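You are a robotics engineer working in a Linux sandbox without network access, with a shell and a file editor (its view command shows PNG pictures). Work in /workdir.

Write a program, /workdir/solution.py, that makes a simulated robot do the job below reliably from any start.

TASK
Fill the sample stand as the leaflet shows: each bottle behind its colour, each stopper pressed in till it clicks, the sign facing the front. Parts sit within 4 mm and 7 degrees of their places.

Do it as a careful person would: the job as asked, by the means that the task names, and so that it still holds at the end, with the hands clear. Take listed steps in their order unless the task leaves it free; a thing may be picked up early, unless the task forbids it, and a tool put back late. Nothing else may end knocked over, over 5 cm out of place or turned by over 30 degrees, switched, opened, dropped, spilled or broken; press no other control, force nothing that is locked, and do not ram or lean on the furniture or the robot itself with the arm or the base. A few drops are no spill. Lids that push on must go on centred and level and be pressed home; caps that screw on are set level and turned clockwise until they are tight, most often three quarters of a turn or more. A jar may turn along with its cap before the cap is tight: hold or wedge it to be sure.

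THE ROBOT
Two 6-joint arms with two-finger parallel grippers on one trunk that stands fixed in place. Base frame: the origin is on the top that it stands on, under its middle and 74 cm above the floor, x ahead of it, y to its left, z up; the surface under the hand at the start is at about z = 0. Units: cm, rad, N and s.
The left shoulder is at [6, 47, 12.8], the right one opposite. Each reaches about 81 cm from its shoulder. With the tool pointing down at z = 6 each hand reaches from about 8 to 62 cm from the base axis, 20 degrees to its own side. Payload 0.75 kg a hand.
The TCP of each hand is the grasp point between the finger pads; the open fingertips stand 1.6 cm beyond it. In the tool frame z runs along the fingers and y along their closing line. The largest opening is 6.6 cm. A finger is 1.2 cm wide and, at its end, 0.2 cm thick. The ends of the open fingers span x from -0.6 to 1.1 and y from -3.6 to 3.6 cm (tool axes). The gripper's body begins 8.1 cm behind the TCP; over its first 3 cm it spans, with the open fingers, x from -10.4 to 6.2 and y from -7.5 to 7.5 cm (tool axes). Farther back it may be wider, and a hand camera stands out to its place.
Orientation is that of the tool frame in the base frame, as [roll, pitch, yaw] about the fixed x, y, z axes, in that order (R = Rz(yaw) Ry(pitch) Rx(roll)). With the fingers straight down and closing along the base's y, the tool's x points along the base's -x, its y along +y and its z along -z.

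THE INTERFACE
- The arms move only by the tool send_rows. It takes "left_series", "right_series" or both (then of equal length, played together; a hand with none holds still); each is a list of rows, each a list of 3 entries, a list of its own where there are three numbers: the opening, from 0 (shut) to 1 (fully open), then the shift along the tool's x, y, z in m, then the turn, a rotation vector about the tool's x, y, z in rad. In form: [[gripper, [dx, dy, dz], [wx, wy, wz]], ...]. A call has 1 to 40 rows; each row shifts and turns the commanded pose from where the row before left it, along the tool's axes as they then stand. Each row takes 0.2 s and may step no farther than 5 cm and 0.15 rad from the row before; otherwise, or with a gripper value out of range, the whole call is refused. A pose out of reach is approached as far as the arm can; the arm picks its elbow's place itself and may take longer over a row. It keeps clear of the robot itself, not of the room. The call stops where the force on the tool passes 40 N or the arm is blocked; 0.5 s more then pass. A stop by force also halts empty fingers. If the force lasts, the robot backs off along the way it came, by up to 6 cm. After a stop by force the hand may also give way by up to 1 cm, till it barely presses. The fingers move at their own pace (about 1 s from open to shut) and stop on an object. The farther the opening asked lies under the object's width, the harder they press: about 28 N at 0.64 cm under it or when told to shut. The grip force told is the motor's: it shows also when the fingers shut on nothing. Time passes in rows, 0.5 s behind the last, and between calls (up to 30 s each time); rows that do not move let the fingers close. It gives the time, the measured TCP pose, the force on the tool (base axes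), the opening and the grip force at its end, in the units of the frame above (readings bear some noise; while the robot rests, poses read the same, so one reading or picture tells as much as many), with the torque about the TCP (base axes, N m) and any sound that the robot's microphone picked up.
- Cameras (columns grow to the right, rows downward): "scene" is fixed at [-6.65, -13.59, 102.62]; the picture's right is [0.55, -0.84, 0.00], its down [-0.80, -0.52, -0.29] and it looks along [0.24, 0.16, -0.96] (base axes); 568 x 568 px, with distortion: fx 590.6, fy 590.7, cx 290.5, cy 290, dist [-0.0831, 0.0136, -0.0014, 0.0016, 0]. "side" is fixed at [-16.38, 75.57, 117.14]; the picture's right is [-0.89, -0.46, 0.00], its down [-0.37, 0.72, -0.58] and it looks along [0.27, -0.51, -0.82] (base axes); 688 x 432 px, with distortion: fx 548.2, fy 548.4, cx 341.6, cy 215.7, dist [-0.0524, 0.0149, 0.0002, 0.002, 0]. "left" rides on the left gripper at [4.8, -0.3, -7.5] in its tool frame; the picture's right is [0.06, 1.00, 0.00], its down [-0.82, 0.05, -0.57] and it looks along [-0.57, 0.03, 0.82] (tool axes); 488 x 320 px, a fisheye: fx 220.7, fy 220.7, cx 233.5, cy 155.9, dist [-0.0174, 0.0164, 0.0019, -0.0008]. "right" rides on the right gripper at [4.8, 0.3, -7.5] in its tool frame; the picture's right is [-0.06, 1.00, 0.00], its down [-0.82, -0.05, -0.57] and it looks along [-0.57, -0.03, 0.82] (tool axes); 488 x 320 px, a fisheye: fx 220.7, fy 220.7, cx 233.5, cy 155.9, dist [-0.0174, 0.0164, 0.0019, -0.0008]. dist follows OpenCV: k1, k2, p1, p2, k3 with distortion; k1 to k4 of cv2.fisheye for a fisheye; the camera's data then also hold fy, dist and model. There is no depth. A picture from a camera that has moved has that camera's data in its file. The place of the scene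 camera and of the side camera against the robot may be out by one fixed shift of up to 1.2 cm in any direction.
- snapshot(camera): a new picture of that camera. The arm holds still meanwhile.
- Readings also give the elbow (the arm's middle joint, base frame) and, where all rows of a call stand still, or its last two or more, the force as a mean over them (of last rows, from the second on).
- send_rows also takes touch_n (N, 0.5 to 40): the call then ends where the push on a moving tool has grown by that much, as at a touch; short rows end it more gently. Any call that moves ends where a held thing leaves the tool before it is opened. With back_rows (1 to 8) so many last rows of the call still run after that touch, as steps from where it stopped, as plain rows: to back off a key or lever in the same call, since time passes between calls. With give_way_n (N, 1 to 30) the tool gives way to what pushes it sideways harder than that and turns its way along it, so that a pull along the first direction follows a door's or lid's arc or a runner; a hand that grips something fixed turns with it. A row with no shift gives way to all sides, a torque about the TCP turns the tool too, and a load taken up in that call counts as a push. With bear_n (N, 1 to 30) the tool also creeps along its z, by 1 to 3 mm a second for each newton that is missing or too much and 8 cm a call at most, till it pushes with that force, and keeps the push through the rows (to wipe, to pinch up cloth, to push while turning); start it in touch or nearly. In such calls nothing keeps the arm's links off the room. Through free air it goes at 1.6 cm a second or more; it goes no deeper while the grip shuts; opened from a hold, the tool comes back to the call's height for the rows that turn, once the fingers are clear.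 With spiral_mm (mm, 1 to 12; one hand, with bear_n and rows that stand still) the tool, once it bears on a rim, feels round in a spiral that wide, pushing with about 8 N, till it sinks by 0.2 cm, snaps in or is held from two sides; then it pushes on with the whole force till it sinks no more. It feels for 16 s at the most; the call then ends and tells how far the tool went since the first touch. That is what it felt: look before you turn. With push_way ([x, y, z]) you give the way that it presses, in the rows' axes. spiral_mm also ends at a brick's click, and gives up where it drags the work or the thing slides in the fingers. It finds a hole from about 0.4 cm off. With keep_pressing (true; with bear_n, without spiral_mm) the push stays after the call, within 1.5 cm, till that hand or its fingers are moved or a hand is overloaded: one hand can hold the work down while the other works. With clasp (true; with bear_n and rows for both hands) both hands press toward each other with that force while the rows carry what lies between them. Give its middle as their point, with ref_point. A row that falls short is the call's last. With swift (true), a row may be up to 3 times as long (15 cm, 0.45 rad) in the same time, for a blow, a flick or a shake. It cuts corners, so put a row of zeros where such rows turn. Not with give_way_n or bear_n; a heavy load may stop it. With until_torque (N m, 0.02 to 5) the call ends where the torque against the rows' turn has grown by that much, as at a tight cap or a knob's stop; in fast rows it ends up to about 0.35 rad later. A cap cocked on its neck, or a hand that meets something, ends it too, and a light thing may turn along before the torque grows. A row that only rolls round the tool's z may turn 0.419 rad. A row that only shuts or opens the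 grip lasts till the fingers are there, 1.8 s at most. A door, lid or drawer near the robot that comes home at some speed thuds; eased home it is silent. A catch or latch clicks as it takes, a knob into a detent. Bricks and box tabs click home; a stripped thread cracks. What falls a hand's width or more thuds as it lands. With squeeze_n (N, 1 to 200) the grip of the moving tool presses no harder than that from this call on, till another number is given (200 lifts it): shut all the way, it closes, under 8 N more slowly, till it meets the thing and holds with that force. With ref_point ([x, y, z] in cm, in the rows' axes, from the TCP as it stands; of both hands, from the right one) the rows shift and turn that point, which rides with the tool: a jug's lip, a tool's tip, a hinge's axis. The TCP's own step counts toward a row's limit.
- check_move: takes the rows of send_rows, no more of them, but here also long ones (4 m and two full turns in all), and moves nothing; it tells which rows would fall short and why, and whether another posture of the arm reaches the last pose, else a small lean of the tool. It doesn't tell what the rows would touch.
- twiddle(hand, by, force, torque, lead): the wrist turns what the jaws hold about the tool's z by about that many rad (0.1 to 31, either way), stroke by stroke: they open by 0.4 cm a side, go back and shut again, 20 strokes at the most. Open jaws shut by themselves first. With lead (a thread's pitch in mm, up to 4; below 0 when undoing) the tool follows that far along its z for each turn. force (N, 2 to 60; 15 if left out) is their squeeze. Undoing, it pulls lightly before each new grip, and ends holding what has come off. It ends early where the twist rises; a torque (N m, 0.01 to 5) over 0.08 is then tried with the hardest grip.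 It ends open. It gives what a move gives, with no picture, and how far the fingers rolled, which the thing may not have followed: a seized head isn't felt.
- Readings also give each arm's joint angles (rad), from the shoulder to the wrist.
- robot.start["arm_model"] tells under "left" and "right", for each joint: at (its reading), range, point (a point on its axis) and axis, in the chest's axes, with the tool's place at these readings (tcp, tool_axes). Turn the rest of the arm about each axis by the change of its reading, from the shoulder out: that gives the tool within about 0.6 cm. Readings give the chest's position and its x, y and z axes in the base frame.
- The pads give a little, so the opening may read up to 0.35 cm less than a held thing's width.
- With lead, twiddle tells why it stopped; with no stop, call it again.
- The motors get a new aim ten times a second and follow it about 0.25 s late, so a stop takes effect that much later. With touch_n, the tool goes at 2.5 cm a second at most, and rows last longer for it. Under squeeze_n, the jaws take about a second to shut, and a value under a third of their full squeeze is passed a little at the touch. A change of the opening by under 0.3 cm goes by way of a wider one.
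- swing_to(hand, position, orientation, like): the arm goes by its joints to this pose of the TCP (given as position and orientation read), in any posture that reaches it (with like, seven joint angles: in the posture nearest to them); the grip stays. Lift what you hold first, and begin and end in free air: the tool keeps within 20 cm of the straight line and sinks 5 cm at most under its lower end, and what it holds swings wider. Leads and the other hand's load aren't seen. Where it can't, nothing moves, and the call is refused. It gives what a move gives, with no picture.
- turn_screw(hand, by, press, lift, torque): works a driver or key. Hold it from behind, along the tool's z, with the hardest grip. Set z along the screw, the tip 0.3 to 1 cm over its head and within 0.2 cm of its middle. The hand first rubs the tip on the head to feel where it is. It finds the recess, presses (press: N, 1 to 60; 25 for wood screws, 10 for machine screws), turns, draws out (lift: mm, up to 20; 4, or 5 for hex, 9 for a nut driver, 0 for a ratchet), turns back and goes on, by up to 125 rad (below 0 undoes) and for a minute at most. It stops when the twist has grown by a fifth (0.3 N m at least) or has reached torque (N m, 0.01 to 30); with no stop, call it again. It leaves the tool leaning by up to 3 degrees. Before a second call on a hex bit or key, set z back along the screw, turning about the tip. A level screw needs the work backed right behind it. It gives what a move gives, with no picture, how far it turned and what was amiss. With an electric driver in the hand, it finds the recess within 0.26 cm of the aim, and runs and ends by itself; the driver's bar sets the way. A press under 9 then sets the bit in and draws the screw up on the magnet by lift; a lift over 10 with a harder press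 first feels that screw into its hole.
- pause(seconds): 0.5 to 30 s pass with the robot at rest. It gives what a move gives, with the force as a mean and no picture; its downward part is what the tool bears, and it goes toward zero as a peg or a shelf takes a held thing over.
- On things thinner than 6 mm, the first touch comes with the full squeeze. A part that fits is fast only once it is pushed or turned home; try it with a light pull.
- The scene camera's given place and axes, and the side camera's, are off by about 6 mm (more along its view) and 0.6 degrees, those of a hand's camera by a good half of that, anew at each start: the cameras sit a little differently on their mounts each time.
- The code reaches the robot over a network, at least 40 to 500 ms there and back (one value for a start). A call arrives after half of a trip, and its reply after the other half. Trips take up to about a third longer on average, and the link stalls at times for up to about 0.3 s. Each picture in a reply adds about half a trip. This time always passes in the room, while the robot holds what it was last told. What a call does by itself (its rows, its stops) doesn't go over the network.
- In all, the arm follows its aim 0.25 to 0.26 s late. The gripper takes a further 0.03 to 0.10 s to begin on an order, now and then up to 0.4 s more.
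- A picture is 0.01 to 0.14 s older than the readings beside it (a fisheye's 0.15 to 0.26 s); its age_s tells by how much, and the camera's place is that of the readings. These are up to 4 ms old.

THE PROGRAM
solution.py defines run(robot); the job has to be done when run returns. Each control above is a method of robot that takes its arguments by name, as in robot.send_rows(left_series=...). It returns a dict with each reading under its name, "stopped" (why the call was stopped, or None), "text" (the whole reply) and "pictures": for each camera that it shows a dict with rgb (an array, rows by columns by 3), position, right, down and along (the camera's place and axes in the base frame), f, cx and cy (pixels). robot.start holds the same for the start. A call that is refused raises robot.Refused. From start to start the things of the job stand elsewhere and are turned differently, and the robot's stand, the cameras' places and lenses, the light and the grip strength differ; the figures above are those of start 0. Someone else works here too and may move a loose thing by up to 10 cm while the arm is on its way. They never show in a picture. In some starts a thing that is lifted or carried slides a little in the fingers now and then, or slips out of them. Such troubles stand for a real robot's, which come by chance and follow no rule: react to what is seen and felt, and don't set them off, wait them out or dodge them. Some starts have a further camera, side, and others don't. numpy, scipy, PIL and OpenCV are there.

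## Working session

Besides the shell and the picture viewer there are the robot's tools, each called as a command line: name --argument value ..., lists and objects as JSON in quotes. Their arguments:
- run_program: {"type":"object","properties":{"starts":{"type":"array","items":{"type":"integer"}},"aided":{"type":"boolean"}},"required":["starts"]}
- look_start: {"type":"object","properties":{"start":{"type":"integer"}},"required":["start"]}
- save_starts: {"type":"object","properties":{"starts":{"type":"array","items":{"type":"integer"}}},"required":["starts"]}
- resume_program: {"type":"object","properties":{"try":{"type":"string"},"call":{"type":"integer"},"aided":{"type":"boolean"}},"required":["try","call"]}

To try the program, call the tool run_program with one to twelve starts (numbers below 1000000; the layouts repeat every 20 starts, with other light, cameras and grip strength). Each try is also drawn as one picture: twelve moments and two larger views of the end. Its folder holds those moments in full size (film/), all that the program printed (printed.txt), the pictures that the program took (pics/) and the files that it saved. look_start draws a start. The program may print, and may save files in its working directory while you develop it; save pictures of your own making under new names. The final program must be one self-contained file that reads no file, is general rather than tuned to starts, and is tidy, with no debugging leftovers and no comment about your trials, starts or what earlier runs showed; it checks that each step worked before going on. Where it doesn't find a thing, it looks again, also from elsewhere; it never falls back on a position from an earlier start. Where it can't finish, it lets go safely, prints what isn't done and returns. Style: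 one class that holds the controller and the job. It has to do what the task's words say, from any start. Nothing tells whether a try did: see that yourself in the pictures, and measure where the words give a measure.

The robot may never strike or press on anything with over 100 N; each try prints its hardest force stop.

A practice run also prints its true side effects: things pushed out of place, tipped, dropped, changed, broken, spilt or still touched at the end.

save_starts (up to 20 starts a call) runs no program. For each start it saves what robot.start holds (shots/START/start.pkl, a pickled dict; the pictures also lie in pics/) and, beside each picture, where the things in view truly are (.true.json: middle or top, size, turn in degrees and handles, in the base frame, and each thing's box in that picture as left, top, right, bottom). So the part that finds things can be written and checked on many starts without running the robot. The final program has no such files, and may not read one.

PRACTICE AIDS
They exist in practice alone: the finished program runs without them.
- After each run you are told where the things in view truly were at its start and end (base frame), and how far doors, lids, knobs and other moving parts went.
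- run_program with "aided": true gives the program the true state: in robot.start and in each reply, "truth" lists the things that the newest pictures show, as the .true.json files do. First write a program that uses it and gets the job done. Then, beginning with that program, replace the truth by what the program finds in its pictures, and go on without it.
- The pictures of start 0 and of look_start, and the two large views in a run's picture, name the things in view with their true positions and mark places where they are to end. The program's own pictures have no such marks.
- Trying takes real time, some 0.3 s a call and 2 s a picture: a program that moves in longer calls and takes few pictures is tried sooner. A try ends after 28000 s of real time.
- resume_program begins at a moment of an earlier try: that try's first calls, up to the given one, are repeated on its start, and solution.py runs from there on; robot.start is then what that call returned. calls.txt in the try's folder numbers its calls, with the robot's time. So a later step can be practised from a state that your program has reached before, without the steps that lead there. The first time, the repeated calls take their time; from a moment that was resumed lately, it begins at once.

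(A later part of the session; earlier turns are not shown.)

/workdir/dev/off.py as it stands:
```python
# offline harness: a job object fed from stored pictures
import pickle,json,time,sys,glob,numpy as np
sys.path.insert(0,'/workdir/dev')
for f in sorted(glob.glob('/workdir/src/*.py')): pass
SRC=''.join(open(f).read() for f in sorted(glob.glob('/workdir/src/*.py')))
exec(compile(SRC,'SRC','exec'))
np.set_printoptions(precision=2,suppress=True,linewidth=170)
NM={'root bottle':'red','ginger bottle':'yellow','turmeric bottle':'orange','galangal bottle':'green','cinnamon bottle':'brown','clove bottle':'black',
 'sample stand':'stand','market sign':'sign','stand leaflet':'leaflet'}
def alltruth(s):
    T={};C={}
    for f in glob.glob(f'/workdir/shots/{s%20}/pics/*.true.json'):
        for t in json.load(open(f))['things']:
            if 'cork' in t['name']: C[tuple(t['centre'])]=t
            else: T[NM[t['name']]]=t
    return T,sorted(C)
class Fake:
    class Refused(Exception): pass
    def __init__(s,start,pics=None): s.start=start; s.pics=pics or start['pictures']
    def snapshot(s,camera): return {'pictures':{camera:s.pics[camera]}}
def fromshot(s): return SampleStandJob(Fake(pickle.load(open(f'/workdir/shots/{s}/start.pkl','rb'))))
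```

```bash
cd /workdir; cat src/g_job.py
```

```text
    # -------------------------------------------------------------- looking for things

    def overviews(self):
        """Pictures of the table, from one place after the other."""
        for camera in [camera for camera in ('scene', 'side') if EYE[camera] in self.local]:
            for hand in HANDS:
                self.park(hand)
            yield self.look(camera)
        for hand in [hand for hand in HANDS if not self.load(hand)]:
            if 'stand' in self.local:
                self.calibrate(hand)
            for point in LOOKOUTS * (1, SIDE[hand], 1):
                self.park(OTHER[hand])
                if self.visit(hand, point, [self.bearing(hand, point)], 36):
                    yield self.look(hand)

    def find(self, *names):
        """Look from more and more places till all the things are found standing on the table."""
        stand_missing = 'stand' in names
        for view in self.overviews():
            for kind in STEP:
                self.discover(view, [name for name in names if KIND[name] == kind and name not in self.local])
                if kind == 'stand' and 'stand' in self.local and self.track(view, 'stand', 12):
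                    stand_missing = False
                if kind == 'sign' and view['camera'] in self.calibrated:
                    for name in self.glance(view, BOTTLES):
                        self.identify(view, name)
            missing = [name for name in names if name not in self.local or name == 'stand' and stand_missing]
            if not missing:
                return
        raise RuntimeError('not found: ' + ', '.join(missing))

    def seek(self, name):
        """Look for a lost bottle or stopper, and examine each place at which it may have come to rest."""
        for view in self.overviews():
            self.track(view, 'stand', 12)
            self.follow(view, 'tray')
            for point in self.suspects(view, name):
                if distance(point[None], self.decoys)[0] > 0 and self.examine(name, point):
                    return
        self.decoys = []
        raise RuntimeError(f'not found: {name}')

    def examine(self, name, point):
        """Work out from three sides how a round part lies near the point; False if it isn't there."""
        self.forget(name)
        hand = min(HANDS, key=lambda hand: norm(point - self.shoulder[hand]))
        self.park(OTHER[hand])
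        self.opening[hand] = FULL_OPENING
        views = [self.look(hand) for aside in (-1.2, 0, 1.2)
                 if self.visit(hand, point, [self.bearing(hand, point) + aside], 23, 0.6)]
        score, pose = self.resting(views, name, point) if views else (0, None)
        if score > LEAST_RESEMBLANCE:
            self.place(name, None, pose, sigma(0.2, 0.1, 0.02, 0.08, pose))
            if self.track(views[-1], name):
                return True
            self.visit(hand, self.middle(name), [self.bearing(hand, point)], 20)
            if self.track(self.look(hand), name):
                return True
            self.forget(name)
        self.decoys.append(post(3, -5, 5, frame(point)))
        return False

    def survey(self):
        self.find(*[name for name in ('stand', 'leaflet', 'tray', 'sign') + BOTTLES if name not in self.local])
        self.place('holder', 'sign', frame(-self.where('sign')[2, 3] * Z), sigma(0.1, 0.1, 0.01, 0.01))
        for name, seat in zip(STOPPERS, TRAY_SEATS):
            self.place(name, 'tray', frame(seat), sigma(0.1, 0.04, 0.01, 0.01))
        for hand in HANDS[::-1]:
            self.calibrate(hand)

    def calibrate(self, hand):
        """Learn the errors of an arm and its camera by looking at the stand from all round."""
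        if hand in self.calibrated:
            return
        self.park(OTHER[hand])
        fingers_seen, stand_seen = self.observe_fingers(self.look(hand)), 0
        for aside, reach, slant in CALIBRATION_VIEWS:
            point = apply(self.where('stand'), STAND_TOP * Z)
            self.visit(hand, point, [self.bearing(hand, point) + aside], reach, slant)
            view = self.look(hand)
            fingers_seen += self.observe_fingers(view)
            stand_seen += self.track(view, 'stand', 2 if stand_seen else 8) or self.track(view, 'stand', 14)
            if fingers_seen and stand_seen >= 4:
                self.calibrated.add(hand)
                return
        raise RuntimeError(f'the {hand} camera could not be calibrated')

    def glance(self, view, names):
        """Follow those of the loose parts that should be in sight; yields the ones that are seen."""
        for name in names:
            if self.parent.get(name, 'lost') is None and self.in_sight(view, name):
                if self.track(view, name, 2) or self.track(view, name, 12):
                    yield name

    def inspect(self, hand, name):
        """Look at a part that is to be taken, and at those that stand round it."""
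        view = self.look(hand)
        if self.parent[name] == 'tray':
            self.follow(view, 'tray')
        if not (self.track(view, name, 2) or self.parent[name] != 'tray' and self.track(view, name, 12)):
            return None
        list(self.glance(view, [other for other in BOTTLES + ('sign',) if other != name]))
        return view

    def identify(self, view, name):
        """Whether a bottle's label has the colour that it was taken for; if not, the two bottles change names."""
        pose = facing(self.where(name)[None], view['pose'][:3, 3])
        colour = max(BOTTLES, key=lambda colour: rate(view, MARKS[colour][:2], pose)[0])
        if colour == name or self.parent.get(colour):
            return True
        self.forget(name)
        for new, place in ((name, self.local.get(colour)), (colour, pose[0])):
            if place is not None:
                self.place(new, None, place, sigma(0.5, 0.02, 0.002, 0.01, place))
        return False

    def check_face(self, view):
        """Make sure that the sign's print is on the side that is taken for its front."""
        pose = self.where('sign')
        if not np.allclose(faced(view, pose), pose):
            self.place('sign', None, faced(view, pose), sigma(0.3, 0.02, 0.002, 0.02))
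            self.track(view, 'sign')

    # -------------------------------------------------------------- taking parts

    def approach(self, hand, name, yaw):
        """A close picture of a part, from one side after the other; a part that isn't there is forgotten."""
        self.park(OTHER[hand])
        self.opening[hand] = FULL_OPENING
        for aside, reach in ((0, 20), (0.9, 26), (-0.9, 32)):
            point = apply(self.where(name), CORE[KIND[name]])
            self.visit(hand, point, yaw + aside + np.array([0.8, -0.8] if name == 'sign' else [0]), reach)
            view = self.inspect(hand, name)
            if view:
                return view
        self.forget(name)
        raise RuntimeError(f'{name} is no longer where it was')

    def fetch(self, name):
        if name not in self.local:
            return self.find(name) if name == 'sign' else self.seek(name)
        hand, pose = self.choose_grip(name)
        if hand is None:
            return self.dislodge(name)
        view = self.approach(hand, name, yaw_of(pose))
        if self.seated(name):
            return self.done.add(name)
        if name in BOTTLES and not self.identify(view, name):
            return
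        if name == 'sign':
            self.check_face(view)
        chosen, pose = self.choose_grip(name)
        if chosen == hand:
            self.grasp(hand, name, pose)
            self.lift(hand, DEPTH[KIND[name]] + 3)

    def dislodge(self, name):
        """Push a part that the fingers can't get round into the open."""
        if name == 'sign' or not self.examine(name, self.middle(name)):
            self.forget(name)
            raise RuntimeError(f'{name} is not within reach')
        if self.choose_grip(name)[0]:
            return
        hand, start, shift = self.choose_push(name)
        self.park(OTHER[hand])
        self.opening[hand] = 0
        self.align(hand, lambda: raised(start, 4), PAD[None], 0.2, lambda: None)
        if self.lower(hand, start[2, 3], 4) > 0.7:
            raise RuntimeError(f'the fingers met something beside {name}')
        self.slide(hand, shift, 0.5, touch_n=10)
        self.lift(hand, 6)
        self.examine(name, self.middle(name) + 0.8 * shift)

    def grasp(self, hand, name, pose):
        """Come down on a part with the tool at the pose and shut the fingers."""
        kind, grip = KIND[name], inv(self.where(name)) @ pose

        def check():
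            view = self.look(hand)
            if not self.track(view, name, 0 if name == 'sign' else 1.5) and self.in_sight(view, name):
                raise RuntimeError(f'{name} is not under the fingers')

        self.opening[hand] = OPENING[kind]
        self.align(hand, lambda: raised(self.where(name) @ grip, PICK_RISE[kind]), PAD[None], 0.18, check)
        if self.lower(hand, (self.where(name) @ grip)[2, 3], 6) > 0.7:
            raise RuntimeError(f'the fingers met something over {name}')
        held = inv(self.where(hand)) @ self.where(name)
        self.grip(hand, 0)
        if not self.holds(hand, name):
            raise RuntimeError(f'{name} was not gripped')
        if self.parent[name] == 'tray':
            self.loosen('tray', sigma(0.2, 0, 0, 0.015))
        if name == 'sign' and self.parent.get('holder') == 'sign':
            self.attach('holder', None)
        self.place(name, hand, centred(held, kind), np.zeros((6, 6)))
        self.loosen(name, 0.1 * self.play(name) + sigma(0.02, 0.02, 0.003, 0.003))

    # -------------------------------------------------------------- bringing them to their places

    def deliver(self, hand, name):
        """Seat the part in the hand, or pass it on where that is easier."""
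        self.park(OTHER[hand])
        held = self.local[name]
        cost, pose = self.placing(hand, name, held)
        if cost > PASSING_COST and cost >= self.detour(hand, name)(held):
            return self.hand_over(hand) if name == 'sign' else self.set_down(hand, name)
        seat = self.seat(name)
        self.travel(hand, raised(pose, CLEAR_HEIGHT - seat[2, 3]))
        if name == 'sign':
            self.send_observer(hand, pose, seat)
        if not (self.watch(hand, name)[1] or self.track(self.look('scene'), 'stand', 12)):
            return self.find('stand')
        slid = untwist(inv(held) @ self.local[name])
        if norm(self.seat(name)[:3, 3] - seat[:3, 3]) < 1.5 and norm(slid[3:5]) < 0.15:
            self.insert(hand, name, pose)

    def send_observer(self, hand, pose, sign):
        """Bring the free hand to where it sees the face of the sign, held by the other with the tool at the pose."""
        other, point = OTHER[hand], apply(sign, 6 * Z)
        avoid = self.limb(hand) + self.limb(hand, pose) + moved(sign, SOLIDS['sign'])
        self.opening[other] = FULL_OPENING
        self.visit(other, point, yaw_of(sign) + np.array([0.5, -0.5]) * np.pi, 35, 1.0, avoid)

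    def watch(self, hand, name):
        """Look at a part and its seat, at the sign also from the other hand; returns whether each showed."""
        base, seat_seen = SEATS[name][0], False
        for camera in (OTHER[hand], hand) if name == 'sign' else (hand,):
            view = self.look(camera)
            seat_seen |= self.track(view, 'stand') or self.in_sight(view, 'stand') and self.track(view, 'stand', 12)
            seat_seen |= base != 'stand' and self.track(view, base)
            part_seen = self.track(view, name)
        return part_seen, seat_seen

    def insert(self, hand, name, pose):
        """Bring a part over its seat, lower it in, let go and check it."""
        kind, (base, seat) = KIND[name], SEATS[name]
        spin = flat(0, 0, yaw_of(inv(self.seat(name)) @ pose @ self.local[name]) if kind in ROUND else 0)

        def check():
            if not self.watch(hand, name)[1]:
                raise RuntimeError(f'the seat of {name} cannot be made out')

        for aside in (0, 0, -0.2, 0.2) if kind == 'sign' else (0, 0, 0):
            def goal(height=DEPTH[kind] + 1):
                return raised(self.seat(name) @ frame(aside * Y) @ spin @ inv(self.local[name]), height)

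            self.align(hand, goal, apply(self.local[name], FEET[kind]), 0.1, check)
            if self.press(hand, name, goal(0)):
                break
            self.lift(hand, goal()[2, 3] + 1 - self.where(hand)[2, 3])
            self.loosen(name, 0.1 * self.play(name))
            check()
        else:
            raise RuntimeError(f'{name} does not go in')
        self.release(hand, name, base, seat @ spin, OPENING[kind])
        if self.watch(hand, name)[0] and self.seated(name):
            self.done.add(name)

    def press(self, hand, name, home):
        """Lower a part into its seat, a round one feeling for it if need be; True if the tool got home."""
        def arrived():
            miss = self.where(hand)[:3, 3] - home[:3, 3]
            return self.clicked if name in STOPPERS else miss[2] < 0.6 and norm(miss) < 1.2

        self.lower(hand, home[2, 3], 4, 0.4)
        for options in ({'bear_n': 8}, {'bear_n': 10, 'spiral_mm': 4}):
            if name != 'sign' and not arrived():
                self.send(hand, [], hold=8, push_way=(-self.where(hand)[2, :3]).tolist(), **options)
        self.loosen('stand', sigma(0.1, 0, 0, 0.005))
        return arrived()

    def release(self, hand, name, parent, pose, opening):
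        """Let go little by little, so that the part comes to rest between the fingers."""
        self.place(name, parent, pose, sigma(0.1 if parent else 0.3, 0.03, 0.03 if name == 'sign' else 0.005, 0.005))
        for gap in self.width(hand) + np.array([0.35, 0.7]):
            self.grip(hand, gap, hold=10 if name == 'sign' else 2)
        self.grip(hand, opening)
        self.lift(hand, PICK_RISE[KIND[name]] + 2)

    def set_down(self, hand, name):
        """Put a part on a free spot of the table; one that is laid on its side may roll and is examined."""
        _, pose = self.setting(hand, name, self.local[name])
        if pose is None:
            raise RuntimeError(f'there is no free spot for {name}')
        spot = pose @ self.local[name]
        self.travel(hand, raised(pose, 5))
        self.track(self.look(hand), name)
        pose = spot @ inv(self.local[name])
        self.settle(hand, raised(pose, 1.5), self.local[name][:3, 3], 0.4)
        if self.lower(hand, pose[2, 3], 3, 0.5) > 0.7:
            raise RuntimeError(f'something is under {name}')
        self.release(hand, name, None, frame((*self.where(name)[:2, 3], spot[2, 3]), spot[:3, :3]), FULL_OPENING)
        if tilt_of(spot) > 0.3:
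            self.examine(name, self.middle(name))

    def hand_over(self, hand):
        """Pass the sign to the other hand in the air."""
        other = OTHER[hand]
        _, meeting, grip = self.handover(hand, self.local['sign'], self.offers(other))
        if meeting is None:
            raise RuntimeError('the sign cannot be passed on')
        pose = meeting @ inv(self.local['sign'])
        self.travel(hand, raised(pose, SETTLE_RISE))
        self.settle(hand, pose, PAD, 0.5)
        self.send_observer(hand, pose, meeting)
        self.track(self.look(other), 'sign')
        self.grasp(other, 'sign', self.where('sign') @ grip)
        self.grip(hand, OPENING['sign'])
        self.lift(hand, PICK_RISE['sign'] + 2)
        self.park(hand)
        self.check_load(other)

    # -------------------------------------------------------------- the job

    def seated(self, name):
        base, seat = SEATS[name]
        if self.parent.get(name) != base:
            return False
        miss, middle = inv(seat) @ self.local[name], MIDDLE[KIND[name]] * Z
        return norm(apply(miss, middle) - middle) < 0.33 and tilt_of(miss) < 0.1

    def recover(self):
        """After a trouble, give up what has slipped out and get the hands clear of the things."""
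        for hand in HANDS:
            name = self.load(hand)
            if name and not self.holds(hand, name):
                at_seat = norm(self.where(name)[:3, 3] - self.seat(name)[:3, 3]) < DEPTH[KIND[name]] + 1.5
                self.forget(name)
                if at_seat:
                    self.place(name, *SEATS[name], sigma(0.1, 0.5, 0.03, 0.01))
            if not self.load(hand):
                self.grip(hand, max(self.opening[hand], min(self.width(hand) + 2, FULL_OPENING)))
            if self.where(hand)[2, 3] < 20:
                self.lift(hand, 6)

    def complete(self, name):
        """Work on a part, step by step and again after each trouble, till it is seated."""
        self.shunned, self.decoys, troubled = [], [], False
        for _ in range(24):
            if name in self.done or len(self.shunned) > 12:
                break
            if troubled:
                troubled = not self.attempt(self.recover)
            elif self.parent.get(name) in HANDS:
                troubled = not self.attempt(self.deliver, self.parent[name], name)
            else:
                troubled = not self.attempt(self.fetch, name)
        for hand in HANDS:
            if self.load(hand):
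                self.attempt(self.set_down, hand, self.load(hand))

    def attempt(self, step, *arguments):
        """Do a step; if it fails, say why and remember how the hands stood."""
        try:
            step(*arguments)
            return True
        except (RuntimeError, self.robot.Refused) as trouble:
            self.shunned += [self.where(hand) for hand in HANDS]
            self.note(trouble)
            return False

    def note(self, trouble):
        print('trouble:', trouble)

    def run(self):
        if self.attempt(self.survey) or self.attempt(self.recover) and self.attempt(self.survey):
            for name in 2 * BOTTLES + 2 * STOPPERS + 2 * ('sign',):
                if SEATS[name][0] in self.done | {'stand'} and not any(map(self.load, HANDS)):
                    self.complete(name)
        for hand in HANDS:
            self.attempt(self.park, hand)
        missing = [name for name in PARTS if name not in self.done]
        print('not done: ' + ', '.join(missing) if missing else 'the stand is filled')


def run(robot):
    SampleStandJob(robot).run()
```

```bash
cd /workdir; cat src/d_see.py
```

```text
# ------------------------------------------------------------------ the filter's make-up

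# An arm's errors: joint offsets, shift of its base, sag of two joints, offsets that wander with the posture.
WANDER = np.array([0.002, 0.003, 0.003, 0.005, 0.005, 0.005])
ARM_SIGMA = np.r_[[0.008] * 3, [0.045] * 3, [0.8] * 3, 0.004, 0.004, WANDER]
EYE = {camera: camera + ' camera' for camera in ('scene', 'side') + HANDS}
SIZES = {**dict.fromkeys(HANDS, len(ARM_SIGMA)), **dict.fromkeys([*EYE.values(), *KIND], 6)}
STATES = sum(SIZES.values())
INDEX = {name: slice(end - SIZES[name], end) for name, end in zip(SIZES, np.cumsum(list(SIZES.values())))}
TABLE = (34, 0), (40, 70)       # middle and half size of the part that is searched
TABLE_TOP = square((30, 0), (30, 65), 2.5)
STEP = {'stand': 1.2, 'tray': 1.0, 'leaflet': 1.5, 'sign': 0.8, 'bottle': 0.6, 'stopper': 0.5}
RATING = {'stand': 0.3, 'tray': 0.45, 'leaflet': 0.4, 'sign': 0.15, 'bottle': 0.25, 'stopper': 0.3}
FAINT_RATING, LEAST_RESEMBLANCE = 0.2, 20


def sigma(level, height, tilt, yaw, pose=np.eye(4)):
    """The covariance of a pose, in its own frame."""
    change = adjoint(frame(axes=pose[:3, :3].T))
    return change @ np.diag([level, level, height, tilt, tilt, yaw]) ** 2 @ change.T


class SampleStandJob:
    """Sees the things, moves the arms and does the job."""

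    def __init__(self, robot):
        self.robot, self.reply = robot, robot.start
        self.arm = {hand: np.zeros(len(ARM_SIGMA)) for hand in HANDS}
        self.spread = np.zeros((STATES, STATES))
        self.parent, self.local, self.gain, self.shoulder = {}, {}, {}, {}
        for hand in HANDS:
            self.spread[INDEX[hand], INDEX[hand]] = np.diag(ARM_SIGMA ** 2)
            self.shoulder[hand] = np.add(self.reply['chest position'], self.reply['arm_model'][hand]['point'][1])
        for camera, picture in self.reply['pictures'].items():
            if camera in HANDS:
                mount = inv(self.reading(camera)) @ camera_pose(picture)
                self.place(EYE[camera], camera, mount, sigma(0.3, 0.3, 0.004, 0.004))
            else:
                self.place(EYE[camera], None, camera_pose(picture), sigma(1.0, 1.4, 0.012, 0.012))
        self.opening = dict.fromkeys(HANDS, FULL_OPENING)
        self.calibrated, self.done, self.shunned, self.decoys, self.clicked = set(), set(), [], [], False

    # -------------------------------------------------------------- where things are

    def reading(self, hand):
        axes = Rotation.from_euler('xyz', self.reply[hand + '_orientation']).as_matrix()
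        return frame(self.reply[hand + '_position'], axes)

    def joints(self, hand):
        return np.delete(self.reply[hand + '_joint angles'], 2)

    def width(self, hand):
        return self.reply[hand + '_width']

    def accept(self, reply):
        """Take new readings; the farther the joints have gone, the more their offsets have wandered."""
        before = {hand: self.joints(hand) for hand in HANDS}
        self.reply = reply
        self.clicked = self.clicked or 'snap' in reply.get('heard', '')
        for hand in HANDS:
            kept = np.exp(-norm(self.joints(hand) - before[hand]) / 0.8)
            part = slice(INDEX[hand].stop - 6, INDEX[hand].stop)
            self.arm[hand][-6:] *= kept
            self.spread[part] *= kept
            self.spread[:, part] *= kept
            self.spread[part, part] += (1 - kept ** 2) * np.diag(WANDER ** 2)

    @staticmethod
    def joint_error(q, arm):
        forearm = np.sin(q[1] + q[2])
        return arm[:6] + arm[11:] + (0, arm[9] * (np.sin(q[1] + 0.2) + forearm), arm[10] * forearm, 0, 0, 0)

    def true_tool(self, hand, arm):
        """The pose of the tool, if the arm has these errors."""
        q = self.joints(hand)
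        change = forward(hand, q + self.joint_error(q, arm))[0] @ inv(forward(hand, q)[0])
        return frame(self.shoulder[hand] + arm[6:9]) @ change @ frame(-self.shoulder[hand]) @ self.reading(hand)

    def joints_for(self, hand, pose):
        q = backward(hand, frame(-self.shoulder[hand] - self.arm[hand][6:9]) @ pose)
        return q - self.joint_error(q, self.arm[hand])

    def reading_for(self, hand, pose):
        return frame(self.shoulder[hand]) @ forward(hand, self.joints_for(hand, pose))[0]

    def where(self, name):
        """The pose of a hand's tool, a camera or a thing; each rides on its parent, None being the room."""
        if name is None:
            return np.eye(4)
        if name in HANDS:
            return self.true_tool(name, self.arm[name])
        return self.where(self.parent[name]) @ self.local[name]

    def slope(self, name):
        """How that pose changes, in its own frame, with the filter's state."""
        slope = np.zeros((6, STATES))
        if name in HANDS:
            back, nudges = inv(self.where(name)), 1e-4 * np.eye(len(ARM_SIGMA))
            changes = [untwist(back @ self.true_tool(name, self.arm[name] + nudge)) for nudge in nudges]
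            slope[:, INDEX[name]] = 1e4 * np.transpose(changes)
        elif name is not None:
            slope = adjoint(inv(self.local[name])) @ self.slope(self.parent[name])
            slope[:, INDEX[name]] += np.eye(6)
        return slope

    def relation(self, base, name):
        """The pose of one thing in the frame of another, and its slope."""
        pose = inv(self.where(base)) @ self.where(name)
        return pose, self.slope(name) - adjoint(inv(pose)) @ self.slope(base)

    def place(self, name, parent, pose, spread):
        """Know a thing anew."""
        self.parent[name], self.local[name] = parent, pose
        self.spread[INDEX[name]] = self.spread[:, INDEX[name]] = 0
        self.loosen(name, spread)

    def loosen(self, name, spread):
        self.spread[INDEX[name], INDEX[name]] += spread

    def attach(self, name, parent):
        """Let a thing ride on another from now on."""
        change = np.eye(STATES)
        self.local[name], change[INDEX[name]] = self.relation(parent, name)
        self.parent[name] = parent
        self.spread = change @ self.spread @ change.T

    def forget(self, name):
        for child in [child for child, parent in self.parent.items() if parent == name]:
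            self.forget(child)
        self.parent.pop(name, None)
        self.local.pop(name, None)

    def middle(self, name):
        return apply(self.where(name), MIDDLE[KIND[name]] * Z)

    def load(self, hand):
        """The part that the hand holds, or None."""
        return next((name for name in PARTS if self.parent.get(name) == hand), None)

    def rides(self, name, *bases):
        """Whether a thing is one of the bases or rides on one."""
        return name in bases or name in KIND and self.rides(self.parent[name], *bases)

    def solids_of(self, names):
        return [solid for name in names if name in self.local for solid in moved(self.where(name), SOLIDS[KIND[name]])]

    def solids(self, *left_out):
        """The solids of all things that are known, but for the named ones and what rides on them."""
        return self.solids_of(name for name in KIND
                              if name in self.local and not self.rides(name, *filter(None, left_out)))

    def limb(self, hand, pose=None):
        """The solids of an arm as it stands, or with its tool at the pose."""
        q = self.joints(hand) if pose is None else self.joints_for(hand, pose)
        pose = self.where(hand) if pose is None else pose
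        shoulder = self.shoulder[hand] + self.arm[hand][6:9]
        elbow, wrist = shoulder + forward(hand, q)[1:]
        return moved(pose, GRIPPER + fingers(self.width(hand))) + [
            rod(shoulder, elbow, 4), rod(elbow, wrist, 3.5), rod(wrist, apply(pose, -14 * Z), 3.5)]

    def body(self, base=ARM_BASE):
        return TRUNK + [solid for hand in HANDS for solid in moved(flat(*self.shoulder[hand][:2]), base)]

    # -------------------------------------------------------------- seeing

    def look(self, camera):
        """A new picture, balanced, with a mask of the part that is free of the hand's own fingers."""
        view = dict(self.robot.snapshot(camera=camera)['pictures'][camera], camera=camera, likeness={})
        view['pose'] = self.where(EYE[camera])
        view['lens'] = np.zeros(view['rgb'].shape[:2], np.uint8)
        view['lens'][2:-2, 2:-2] = 255
        view['free'] = view['lens'].copy()
        if camera in HANDS:
            mask_hand(view, self.local[EYE[camera]], self.width(camera))
        gain = table_gain(view, TABLE_TOP[~blocked(view['pose'][:3, 3], TABLE_TOP, self.screens(view, None))])
        if gain is not None:
            self.gain[camera] = gain
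        view['image'] = cv2.GaussianBlur((view['rgb'] * self.gain.get(camera, 1.0)).astype(np.float32), (0, 0), 0.7)
        view['burnt'] = cv2.blur(view['rgb'], (3, 3)) > 245
        return view

    def screens(self, view, name):
        """The solids that may hide a thing in the picture, but for those that ride on it."""
        arms = [solid for hand in HANDS if hand != view['camera'] for solid in self.limb(hand)]
        return self.solids(name) + arms + self.body()

    def search(self, view, name, centre, reach, attitudes, barred=()):
        """The rating and the pose at which the picture best shows a thing, within reach of the centre."""
        kind, eye, screens = KIND[name], view['pose'][:3, 3], self.screens(view, name)
        step = min(STEP[kind], np.min(reach) / 4)
        poses = scatter(square(centre, reach, step), attitudes)
        core = cells(view, poses, [CORE[kind]])
        poses = poses[((view['free'][core] > 0) & (likeness(view, 'table')[core] < 0.6))[:, 0]]
        if len(poses):
            core = apply(poses, [CORE[kind]])[:, 0]
            poses = poses[~blocked(eye, core, screens) & (distance(core, self.solids(name) + list(barred)) > 0.2)]
        if not len(poses):
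            return 0.0, None
        for share in (0.5, 0.25, 0.12, 0):
            ratings = rate(view, MARKS[name], facing(poses, eye) if kind in ROUND else poses)
            best = poses[np.argsort(-ratings)[:20]]
            poses = jostle(best, share * step, share * np.array([0] if len(attitudes) == 1 else [-0.1, 0, 0.1]))
        return ratings.max(), best[0]

    def play(self, name):
        """The covariance of the ways in which a thing may have been moved without notice."""
        parent = self.parent[name]
        if parent in HANDS:
            change = adjoint(inv(self.local[name]) @ frame(PAD))
            return change @ np.diag([0.4, 0.03, 0.5, 0.006, 0.1, 0.006]) ** 2 @ change.T
        if parent == 'stand' or parent in BOTTLES:
            return sigma(0.2, 0.6, 0.04, 0.01)
        return sigma(0.8, 0.02, 0.002, 0.06, self.where(name))

    def outline(self, view, name):
        """A function that gives the edges of a thing which nothing hides from the eye."""
        screens = self.screens(view, name)
        riders = self.solids_of(other for other in self.local if other != name and self.rides(other, name))
        riders = moved(inv(self.where(name)), riders)

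        def visible(eye):
            model = OUTLINES[name](eye)
            return model[~blocked(eye, model[:, :3], moved(inv(view['guess']), screens) + riders)]
        return visible

    def in_sight(self, view, name):
        """Whether enough of a thing's edges should show in the picture for it to be fitted."""
        view['guess'] = self.where(name)
        seen = inv(view['pose']) @ view['guess']
        points = self.outline(view, name)(inv(seen)[:3, 3])[:, :3]
        shown = np.sum(view['free'][cells(view, view['guess'][None], points)] > 0)
        return shown > LEAST_EDGES[KIND[name]] / LEAST_SHARE[KIND[name]] and norm(seen[:3, 3]) < 45

    def expect(self, view, name):
        """The pose at which a thing should show in the camera's frame, its slope and its covariance."""
        seen, slope = self.relation(EYE[view['camera']], name)
        return seen, slope, slope @ self.spread @ slope.T + picture_noise(name, seen)

    def learn(self, view, name, outline, fitted):
        """Update the filter from the edges of a thing that were found at the fitted pose."""
        while True:
            seen, slope, spread = self.expect(view, name)
            _, _, fitted, left = fit_edges(view, seen, spread, outline, (2, 2), fitted)
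            gain = self.spread @ slope.T @ inv(spread)
            news = untwist(inv(seen) @ fitted)
            change = gain @ news
            for hand in HANDS:
                self.arm[hand] += change[INDEX[hand]]
            for other in self.local:
                self.local[other] = self.local[other] @ twist(change[INDEX[other]])
            if max(abs(change[INDEX[hand]][:6]).max() for hand in HANDS) < 0.02:
                break
        self.spread = self.spread - gain @ (spread - left) @ gain.T
        self.spread = (self.spread + self.spread.T) / 2
        view['pose'] = self.where(EYE[view['camera']])

    def observe(self, view, name, guesses, least_share):
        """Fit a thing's edges from each guess of its pose, the likeliest first, and learn from the best fit."""
        seen, _, spread = self.expect(view, name)
        play, outline, fits = self.play(name), self.outline(view, name), []
        for guess in guesses:
            view['guess'], start = guess, inv(view['pose']) @ guess
            widest = np.clip(0.6 * view['f'] / norm(apply(start, CORE[KIND[name]])), 4, 12)
            fits.append(fit_edges(view, start, spread + play, outline, np.geomspace(widest, 2, 6), start))
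        favour = 1.8 if self.parent[name] in HANDS else 1.0
        good, share, fitted, left = max(fits, key=lambda fit: fit[0] * fit[1] * (favour if fit is fits[0] else 1))
        view['guess'], news = view['pose'] @ fitted, untwist(inv(seen) @ fitted)
        surprise = news @ np.linalg.solve(spread + left, news) > 25
        if good < LEAST_EDGES[KIND[name]] * (1.5 if surprise else 1) or share < least_share:
            return False
        if surprise:
            self.loosen(name, play * max(1, news @ np.linalg.solve(spread + play, news)))
        self.learn(view, name, outline, fitted)
        return True

    def observe_fingers(self, view):
        """Learn from the fingers' edges how the camera sits on the hand."""
        hand, bare = view['camera'], dict(view, free=view['lens'])
        model = finger_outline(self.width(hand))
        seen, _, spread = self.expect(view, hand)
        good, share, fitted, _ = fit_edges(bare, seen, spread, lambda eye: model, (24, 24, 16, 12, 8, 5, 3, 2), seen)
        if good < 50 or share < 0.6:
            return False
        self.learn(bare, hand, lambda eye: model, fitted)
        return True

    def track(self, view, name, reach=0.0):
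        """Observe a thing where it should be or, as it may have been moved, within reach of there."""
        pose, kind, parent = self.where(name), KIND[name], self.parent[name]
        guesses = [pose]
        if (name, parent) == ('sign', 'stand'):
            guesses += [self.seat(name) @ frame(axes=turn(lean * X)) for lean in SIGN_LEANS]
        if parent in HANDS:
            guesses += [self.where(parent) @ slide @ self.local[name] for slide in SLIDES]
        elif reach:
            turns = [0] if kind in ROUND and tilt_of(pose) < 0.3 else np.arange(-1, 1.01, 0.1) * min(0.2 * reach, 1)
            attitudes = [frame(pose[2, 3] * Z, turn(angle * Z) @ pose[:3, :3]) for angle in turns]
            rating, found = self.search(view, name, pose[:3, 3], reach, attitudes)
            guesses += [found] if rating > RATING[kind] else []
        return self.observe(view, name, guesses, LEAST_SHARE[kind])

    def follow(self, view, *names):
        """Follow things that are known by their colours alone, if they have been moved."""
        for name in [name for name in names if name in self.local]:
            pose = self.where(name)
            attitudes = [flat(0, 0, yaw_of(pose) + angle) for angle in np.arange(-1, 1.01, 0.125)]
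            rating, found = self.search(view, name, pose[:3, 3], 12, attitudes)
            if rating > max(RATING[name], rate(view, MARKS[name], pose[None])[0] + 0.15):
                self.place(name, None, found, sigma(0.5, 0.02, 0.002, 0.04))

    def candidates(self, view, name, area, attitudes, least):
        """The few poses in an area at which the picture may show a thing, the best first."""
        barred = list(self.decoys)
        for _ in range(3):
            rating, pose = self.search(view, name, *area, attitudes, barred)
            if rating <= least:
                return
            yield pose
            barred.append(post(3, -4, 4, frame(apply(pose, CORE[KIND[name]]))))

    def discover(self, view, names):
        """Search the whole picture for things that stand on the table, the surest first."""
        for name in sorted(names, key=lambda name: -self.search(view, name, *TABLE, RESTS[KIND[name]])[0]):
            for pose in self.candidates(view, name, TABLE, RESTS[KIND[name]], RATING[KIND[name]]):
                pose = faced(view, pose) if name == 'sign' else pose
                self.place(name, None, pose, sigma(1.0, 0.02, 0.002, 0.05))
                if name not in OUTLINES or self.observe(view, name, [pose], SURE_SHARE):
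                    break
                self.forget(name)

    def suspects(self, view, name):
        """Points at which a picture seems to show a lost round part: on the table, the tray or the stand."""
        kind, found = KIND[name], []
        for base, (_, height) in {None: ('table', 0), **SUPPORTS}.items():
            known = self.solids_of(other for other in KIND if other != base)
            rest = dict(view, free=view['free'] * ~covered(view, known))
            attitudes = [raised(pose, height) for pose in FALLEN[kind][:2] + FALLEN[kind][2:26:2]]
            area = (self.where(base)[:2, 3], 17) if base else TABLE
            found += [apply(pose, MIDDLE[kind] * Z)
                      for pose in self.candidates(rest, name, area, attitudes, FAINT_RATING)]
        return found

    def resting(self, views, name, centre):
        """The resemblance and the pose at which the pictures best show a round part that has fallen near the centre."""
        middle, places = MIDDLE[KIND[name]] * Z, square(centre, 4.5, 0.45)
        others = self.solids_of(other for other in KIND if other not in SUPPORTS) + self.body()
        for base, (_, height) in SUPPORTS.items():
            places[distance(places + Z, self.solids_of([base])) < 0.3, 2] = height
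        for view in views:
            grounds = {colour: covered(view, self.solids_of([base])) for base, (colour, _) in SUPPORTS.items()}
            view['evidence'] = evidence(view, list({colour for *_, colour in SECTIONS[name]}), {'table': 1, **grounds},
                                        (view['free'] > 0) & ~covered(view, others))
        fits = []
        for attitude in FALLEN[KIND[name]]:
            poses = scatter(places, [attitude])
            for step in (0.3, 0.15, 0):
                scores = resemblance(views, name, poses) * (distance(apply(poses, [middle])[:, 0], others) > 0.6)
                pose = poses[scores.argmax()]
                heights = (-1, 0, 1) if pose[2, 3] > attitude[2, 3] + 0.1 else (0,)
                poses = scatter(step * grid((-1, 0, 1), (-1, 0, 1), heights), [pose])
            fits.append((scores.max(), pose))
        return max(fits, key=lambda fit: fit[0])
```

```bash
cd /workdir; cat dev/rp.py; cat dev/ed.py; cat dev/mock.py; cat dev/drop.py; cat dev/wrap.py
```

```text
# replay: rp.py RUN  n:name[,name] ...   draws edge fits into v/a.png
exec(open('/workdir/dev/off.py').read())
from mont import mont
_L={}
def load(run):
    if run not in _L: _L.clear(); _L[run]=pickle.load(open(glob.glob(f'/workdir/runs/{run}*/log.pkl')[0],'rb'))
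    return _L[run]
def restore(run,n):
    import copy
    log,states=load(run); j=SampleStandJob(Fake(log[0][2],log[n][2]['pictures']))
    j.__dict__.update(copy.deepcopy(states[n])); j.spread=j.spread.astype(float)
    v=j.look(log[n][1]['camera']); v['truth']=log[n][2].get('truth',[]); return j,v
def draw(j,v,names,sc=3,crop=None):
    im=cv2.resize(np.clip(v['image']*1.15,0,255).astype(np.uint8)[...,::-1],None,fx=sc,fy=sc,interpolation=cv2.INTER_CUBIC); P=[]
    for n in names:
        v['guess']=j.where(n); seen=inv(v['pose'])@v['guess']; m=j.outline(v,n)(inv(seen)[:3,3])
        if not len(m): continue
        vis,found,tg,nr=seek_edges(v,seen,m,2); p=project(v,apply(seen,m[:,:3])); good=found&(abs(np.sum((p-tg)*nr,1))<1); P.append(p[vis])
        for a,b,c in zip(p,vis,good):
            if b: cv2.circle(im,tuple(np.int32((a+.5)*sc)),1,(0,255,0) if c else (0,0,255),-1)
    if crop and P:
        c=np.int32(P[-1].mean(0)*sc); h=crop*sc; x=max(c[0]-h,0); y=max(c[1]-h,0); im=im[y:y+2*h,x:x+2*h]
    return im
if __name__=='__main__':
    ims=[];lab=[]; sc=int(sys.argv[2]); crop=int(sys.argv[3]) or None
    for a in sys.argv[4:]:
        run=sys.argv[1]
        if '/' in a: run,a=a.split('/')
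        n,names=a.split(':'); names=[x.replace('c','stopper ') if x[0]=='c' else x for x in names.split(',') if x]
        j,v=restore(run,int(n))
        for x in names:
            if x in j.local: print(n,x,j.track(v,x,0 if j.parent[x] else 2))
        ims.append(draw(j,v,[x for x in names if x in j.local],sc,crop)); lab.append(a)
    mont(ims,'/workdir/v/a.png',max(1,1500//ims[0].shape[1]),1.0,lab)
import glob
def sub(old,new,count=1):
    hits=[f for f in glob.glob('/workdir/src/*.py') if old in open(f).read()]
    assert len(hits)==1,(hits,old[:60])
    s=open(hits[0]).read(); assert count==0 or s.count(old)==count,(s.count(old),old[:60])
    open(hits[0],'w').write(s.replace(old,new))
def method(name,new):
    """replace a whole method/function"""
    import re
    for f in glob.glob('/workdir/src/*.py'):
        s=open(f).read(); m=re.search(r'^( *)(@staticmethod\n *)?def '+name+r'\(',s,re.M)
        if m:
            ind=len(m[1]); e=re.search(r'\n\n+(?= {0,%d}\S)|\n*\Z'%ind,s[m.end():]); 
            open(f,'w').write(s[:m.start()]+new.strip('\n')+s[m.end()+e.start():]); return
    raise KeyError(name)
# kinematic mock: mock.py layouts [key=value..]; perfect arm, vision replaced by truth
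import os; os.environ['OMP_NUM_THREADS']=os.environ['OPENBLAS_NUM_THREADS']='1'
exec(open('/workdir/dev/off.py').read())
exec(open('/workdir/dev/wrap.py').read())
OPT=dict(a.split('=') for a in sys.argv[2:])
class Mock:
    class Refused(Exception): pass
    def __init__(s,L,seed=0):
        s.start=pickle.load(open(f'/workdir/shots/{L}/start.pkl','rb')); s.r={k:v for k,v in s.start.items() if k not in('pictures','truth')}
        T,C=alltruth(L); s.T={}; s.rng=np.random.default_rng(seed+L); s.events=[]
        for n,t in T.items(): s.T[n]=flat(*t['centre'][:2],np.radians(t['yaw']),0.45 if n=='sign' else 0)
        s.T.setdefault('leaflet',flat(70,0,-np.pi/2))
        s.T['tray']=flat(s.T['sign'][0,3]-14,s.T['sign'][1,3],np.pi/2)
        for n,p in zip(STOPPERS,TRAY_SEATS): s.T[n]=s.T['tray']@frame(p)
        s.pose={h:frame(s.r[h+'_position'],Rotation.from_euler('xyz',s.r[h+'_orientation']).as_matrix()) for h in HANDS}
        s.sh={h:np.add(s.r['chest position'],s.r['arm_model'][h]['point'][1]) for h in HANDS}; s.held={}; s.worst={}; s.t=0
    def snapshot(s,camera): return {'pictures':{camera:s.start['pictures'][camera]}}
    def pause(s,seconds): s.t+=seconds; return dict(s.r,t=s.t,text='',stopped=None)
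    def floor(s,n):
        p=s.T[n]
        if tilt_of(p)>0.5: return 0,False
        for b in (BOTTLES if n in STOPPERS else ['stand']):
            q=s.T[b]@SEATS[n][1]
            if norm(q[:2,3]-p[:2,3])<0.4: return q[2,3],n in STOPPERS
        return 0,False
    def send_rows(s,left_series=None,right_series=None,**o):
        h='left' if left_series else 'right'; rows=left_series or right_series; assert 1<=len(rows)<=40; text=''; stop=None; heard=''
        for g,d,w in rows:
            assert norm(d)<=0.0501 and norm(w)<=0.1501 and 0<=g<=1; s.t+=0.2
            new=s.pose[h]@twist(np.r_[np.array(d)*100,w]); q=backward(h,frame(-s.sh[h])@new)
            if norm(forward(h,q)[0][:3,3]+s.sh[h]-new[:3,3])>0.5 or min((q-JOINT_MIN).min(),(JOINT_MAX-q).min())<-0.15: text='short by'; break
            s.pose[h]=new; s.r[h+'_joint angles']=np.insert(q,2,0).tolist()
            if h in s.held and g*6.6>s.r[h+'_width']: s.letgo(h)
            if h in s.held:
                n,loc=s.held[h]; s.T[n]=new@loc; z,click=s.floor(n)
                if 'touch_n' in o and s.T[n][2,3]<z+0.05 and tilt_of(s.T[n])<0.5:
                    s.pose[h]=raised(new,z-s.T[n][2,3]); s.T[n]=s.pose[h]@loc; stop='touch'; text='as much as was asked'; heard='snap' if click else ''; break
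                if s.T[n][2,3]>5 and norm(d)>0.02 and s.rng.random()<float(OPT.get('drop',0)) and n!='sign' and len(s.events)<3: s.drop(h)
            else:
                s.r[h+'_width']=g*6.6
                if g==0:
                    for n in PARTS:
                        p=apply(inv(s.T[n]),apply(new,PAD)); k=KIND[n]
                        if (abs(p[1])<0.5 and abs(p[0])<10 and 1<p[2]<14.5) if n=='sign' else (norm(p[:2])<1 and 0<p[2]<(8 if k=='bottle' else 2.7) and (k!='bottle' or p[2]<7)):
                            s.held[h]=(n,inv(new)@s.T[n]); s.r[h+'_width']=np.mean(WIDTH[k]); break
            skip=[s.held[k][0] for k in s.held]
            for n in s.T:
                if n in skip: continue
                gap=distance(apply(new,hand_points(s.r[h+'_width'])[0]),moved(s.T[n],SOLIDS[KIND[n]])).min()
                if gap<-0.05 and g>0: s.worst[n]=min(s.worst.get(n,0),round(gap,2))
        s.t+=0.7; s.r[h+'_position']=s.pose[h][:3,3].tolist(); s.r[h+'_orientation']=Rotation.from_matrix(s.pose[h][:3,:3]).as_euler('xyz').tolist()
        return dict(s.r,t=round(s.t),text=text,stopped=stop,heard=heard)
    def letgo(s,h):
        n=s.held.pop(h)[0]; p=s.T[n]
        if KIND[n] in ROUND and 0.5<tilt_of(p)<2.6:
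            s.T[n]=flat(*apply(p,MIDDLE[KIND[n]]*Z)[:2]+s.rng.normal(0,0.5,2),heading(p[:3,2]))@grounded(turn((1.03 if n in STOPPERS else np.pi/2)*Y),SOLIDS[KIND[n]])
    def check_move(s,**k): return dict(text='')
    def drop(s,h):
        n=s.held.pop(h)[0]; s.r[h+'_width']=0.0
        while True:
            xy=s.T[n][:2,3]+s.rng.normal(0,8,2)
            if distance(np.r_[xy,1][None],[x for m in s.T if m!=n for x in moved(s.T[m],SOLIDS[KIND[m]])]+TRUNK+[x for k in HANDS for x in moved(flat(*s.sh[k][:2]),ARM_BASE)]).min()>float(OPT.get('gap',4.5)): break
        A=FALLEN[KIND[n]]; k=1 if n in STOPPERS and s.rng.random()<0.35 else s.rng.integers(2,len(A)); s.T[n]=flat(*xy)@A[k]; s.events.append((n,xy.round().tolist(),round(float(tilt_of(s.T[n])),1)))
class M(Dev):
    def keep(s): pass
    def world(s): return s.robot._r
    def visible(s,v,n):
        p=s.world().T[n]; c=cells(v,p[None],[CORE[KIND[n]]]); return v['free'][c][0,0]>0 and not blocked(v['pose'][:3,3],apply(p,[CORE[KIND[n]]]),s.screens(v,n))[0]
    def search(s,v,n,c,reach,att,*b):
        p=s.world().T[n]
        if b and b[0] and distance(apply(p,[CORE[KIND[n]]]),b[0])[0]<0.2: return 0,None
        return (0.8,p) if min(abs(tilt_of(p)-tilt_of(a)) for a in att)<0.6 and np.all(abs(p[:2,3]-np.array(c)[:2])<=reach) and (s.visible(v,n) or KIND[n] in('stand','leaflet','tray')) else (0,None)
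    def observe(s,v,n,g,ls):
        p=s.world().T[n]
        if min(norm(x[:3,3]-p[:3,3]) for x in g)>1.2: return False
        if KIND[n] in ROUND: p=p@flat(0,0,yaw_of(inv(p)@s.where(n)))
        s.local[n]=inv(s.where(s.parent[n]))@p; return True
    def observe_fingers(s,v): return True
    def check_face(s,v): pass
    def identify(s,v,n): return True
    def resting(s,views,n,c):
        p=s.world().T[n]; return (60,p) if norm(apply(p,MIDDLE[KIND[n]]*Z)[:2]-c[:2])<5 else (0,None)
    def follow(s,v,*n): pass
for L in map(int,sys.argv[1].split(',')):
    os.makedirs(f'/tmp/mock/{L}',exist_ok=True); os.chdir(f'/tmp/mock/{L}'); w=Mock(L,int(OPT.get('seed',0))); r=Recorder(w); j=M(r); t0=time.time()
    print(L,end=' ')
    try: j.run()
    except Exception: print(traceback.format_exc()[-700:])
    r.out.close(); print('   troubles',j.troubles,'t',int(w.t),'cpu',int(time.time()-t0),w.worst,w.events,flush=True)


# ---------------- forced drops (practice only)
DROP_P={'bottle':0.25,'stopper':0.25,'sign':0.0}
_reach=SampleStandJob.reach_any
def _reach_any(s,hand,goals):
    if not hasattr(s,'rng'): s.rng=np.random.default_rng(int(abs(s.robot.start['left_position'][0])*1000)); s.dropped=[]
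    n=s.load(hand)
    if n and n not in s.dropped:
        s.dropped.append(n)
        if s.rng.random()<DROP_P[KIND[n]]: s.robot.drop=(s.rng.uniform(0.1,0.9),s.width(hand),n)
    return _reach(s,hand,goals)
Dev.reach_any=_reach_any
Recorder.drop=None
def _send_rows(s,**k):
    call=Recorder.__getattr__(s,'send_rows')
    if not s.drop: return call(**k)
    (u,w,n),s.drop=s.drop,None; key=next(iter(k)); rows=k[key]; i=int(u*len(rows))
    r=call(**{key:rows[:i]+[[(w+1.5)/6.6]+x[1:] for x in rows[i:i+3]]+[[(w+1.5)/6.6,[0,0,0],[0,0,0]],[0,[0,0,0],[0,0,0]]]})
    s.say('FORCED DROP',n,'at',r[key.split('_')[0]+'_position'])
    return dict(r,stopped='the held thing left the tool')
Recorder.send_rows=_send_rows
_look=Dev.look
def _look2(s,c):
    v=_look(s,c)
    if c=='scene':
        for t in s.robot.truth:
            z=t['centre'][2]
            if 'cork' in t['name'] and not(abs(z-2)<.1 and t['tilt']<5 or abs(z-9.8)<.2 and t['tilt']<5) or 'bottle' in t['name'] and t['tilt']>8: s.say('   LOOSE',t['name'],t['centre'],t['tilt'])
    return v
Dev.look=_look2


# ---------------- dev wrapper
import pickle, traceback, time, copy
NM={'root bottle':'red','ginger bottle':'yellow','turmeric bottle':'orange','galangal bottle':'green','cinnamon bottle':'brown','clove bottle':'black',
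 'sample stand':'stand','market sign':'sign','stand leaflet':'leaflet'}
MID={'bottle':4.1,'stopper':1.3,'sign':7.25,'stand':2.0,'leaflet':13.3}
def fmt(x): return str(np.round(x,2).tolist()).replace(', ',' ') if isinstance(x,(np.ndarray,float,np.floating,list)) else str(x)
class Recorder:
    def __init__(s,robot):
        s._r=robot; s.start=robot.start; s.Refused=robot.Refused; s.log=[('start',{},robot.start)]; s.out=open('out.txt','w'); s.truth=robot.start.get('truth',[]); s.states={}; s.pic=0
    def __getattr__(s,name):
        def call(**k):
            r=getattr(s._r,name)(**k); s.log.append((name,k,r))
            if name=='snapshot': s.truth=r.get('truth',[]); s.pic=len(s.log)-1
            else:
                ex=[l for l in r['text'].split('\n') if l and not l.startswith(('left_','right_','chest','t:','left joints','right joints'))]
                if ex: print(f'     [{len(s.log)-1}]',' | '.join(l.split('; the commanded')[0].replace('the force on the tool changed by as much as was asked','touch') for l in ex)[:330],file=s.out)
            return r
        return call
    def say(s,*a): print(f'[{len(s.log)-1}]',*[fmt(x) for x in a],file=s.out,flush=True)
    def close(s):
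        s.out.close(); pickle.dump((s.log,s.states),open('log.pkl','wb'))
_fit=fit_edges; LAST={}
def fit_edges(*a):
    r=_fit(*a)
    if len(a[4])>2: LAST.setdefault('f',[]).append(r[:2])
    return r
class Dev(SampleStandJob):
    troubles=0
    def say(s,*a): s.robot.say(*a)
    def note(s,t): s.troubles+=1; s.say('TROUBLE',t)
    def mid(s,n): return apply(s.where(n),MID[KIND[n]]*Z)
    def true(s,n):
        if n not in s.local or KIND[n] not in MID: return None
        L=[t for t in s.robot.truth if NM.get(t['name'])==n or (KIND[n]=='stopper' and 'cork' in t['name'])]
        return min(L,key=lambda t:norm(t['centre']-s.mid(n))) if L else None
    def err(s,n):
        t=s.true(n)
        if t is None: return ''
        o=' err '+fmt(s.mid(n)-t['centre'])+f' tilt {np.degrees(tilt_of(s.where(n))):.1f}/{t["tilt"]}'
        if KIND[n] not in ROUND: o+=f' dyaw {np.degrees(wrap(yaw_of(s.where(n))-np.radians(t["yaw"]))):.1f}'
        return o
    def look(s,c):
        v=super().look(c); s.keep(); return v
    def keep(s):
        s.robot.states[s.robot.pic]=copy.deepcopy({k:(v.astype(np.float32) if k=='spread' else v) for k,v in s.__dict__.items() if k!='robot'})
    def observe(s,v,n,g,ls):
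        LAST['f']=[]; before=s.mid(n); sp=np.trace(s.spread[INDEX[n],INDEX[n]]); s.loose=False
        r=super().observe(v,n,g,ls)
        s.say('   ',v['camera'][0],n,'ok' if r else 'FAIL',' '.join(f'{a}/{b:.2f}' for a,b in LAST['f']),f'd={norm(s.mid(n)-before):.2f}','MOVED' if s.loose else '',s.err(n)); return r
    def loosen(s,n,sp): s.loose=True; super().loosen(n,sp)
    def observe_fingers(s,v):
        LAST['f']=[]; r=super().observe_fingers(v); s.say('    fingers',r,' '.join(f'{a}/{b:.2f}' for a,b in LAST['f'])); return r
    def search(s,v,n,c,reach,att,*b):
        r=super().search(v,n,c,reach,att,*b)
        if np.min(reach)>3 and (n not in BOTTLES or np.min(reach)<20): s.say('      search',n,f'{r[0]:.2f}',None if r[1] is None else np.r_[r[1][:2,3],np.degrees(yaw_of(r[1]))])
        return r
    def resting(s,views,n,c):
        r=super().resting(views,n,c); s.say('  RESTING',n,'near',np.array(c),len(views),'views score',float(r[0]),None if r[1] is None else np.r_[apply(r[1],MID[KIND[n]]*Z),np.degrees(tilt_of(r[1])),np.degrees(heading(r[1][:3,2]))])
        for t in s.robot.truth:
            if norm(np.subtract(t['centre'],c)[:2])<7 and (NM.get(t['name'])==n or 'cork' in t['name'] and n in STOPPERS): s.say('     true',t['name'],t['centre'],t['tilt'],t.get('yaw'))
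        return r
    def lower(s,h,z,*f):
        n=s.load(h)
        if n and SEATS[n][0] in s.local and norm(s.seat(n)[:2,3]-s.where(n)[:2,3])<2:
            b=SEATS[n][0]; t,tb=s.true(n),s.true(b)
            if t and tb:
                R=s.where('stand')[:3,:3]; e=(s.mid(n)-t['centre'])-(s.mid(b)-tb['centre'])
                s.say('  OVER',n,'est miss',(s.where(n)[:3,3]-s.seat(n)[:3,3])@R,'rel err',e@R)
        r=super().lower(h,z,*f); s.say('  lowered',h,f'{r:.2f}','F',s.reply[h+'_wrist_force']); return r
    def settle(s,h,g,tip,tol):
        n=len(s.robot.log); super().settle(h,g,tip,tol); s.say('  settled in',len(s.robot.log)-n,apply(s.where(h),tip)-apply(g,tip))
def _logged(name):
    def f(s,*a):
        s.say(name.upper(),*[(x if isinstance(x,str) else np.r_[x[:3,3],yaw_of(x),tilt_of(-x)]) for x in a if isinstance(x,str) or getattr(x,'shape',0)==(4,4) and name!='release'],f't={s.reply["t"]}')
        return getattr(SampleStandJob,name)(s,*a)
    return f
for _n in ('seek','dislodge','find','fetch','grasp','deliver','insert','set_down','hand_over','release','recover','send_observer'): setattr(Dev,_n,_logged(_n))
def run(robot):
    r=Recorder(robot); j=Dev(r); t0=time.time()
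    try: exp(j) if 'exp' in globals() else j.run()
    except Exception: r.say(traceback.format_exc()); print(traceback.format_exc()[-400:])
    print('troubles',j.troubles,'pics',len(r.states),'calls',len(r.log),'real',int(time.time()-t0),'cpu',int(time.process_time()))
    r.close()
```

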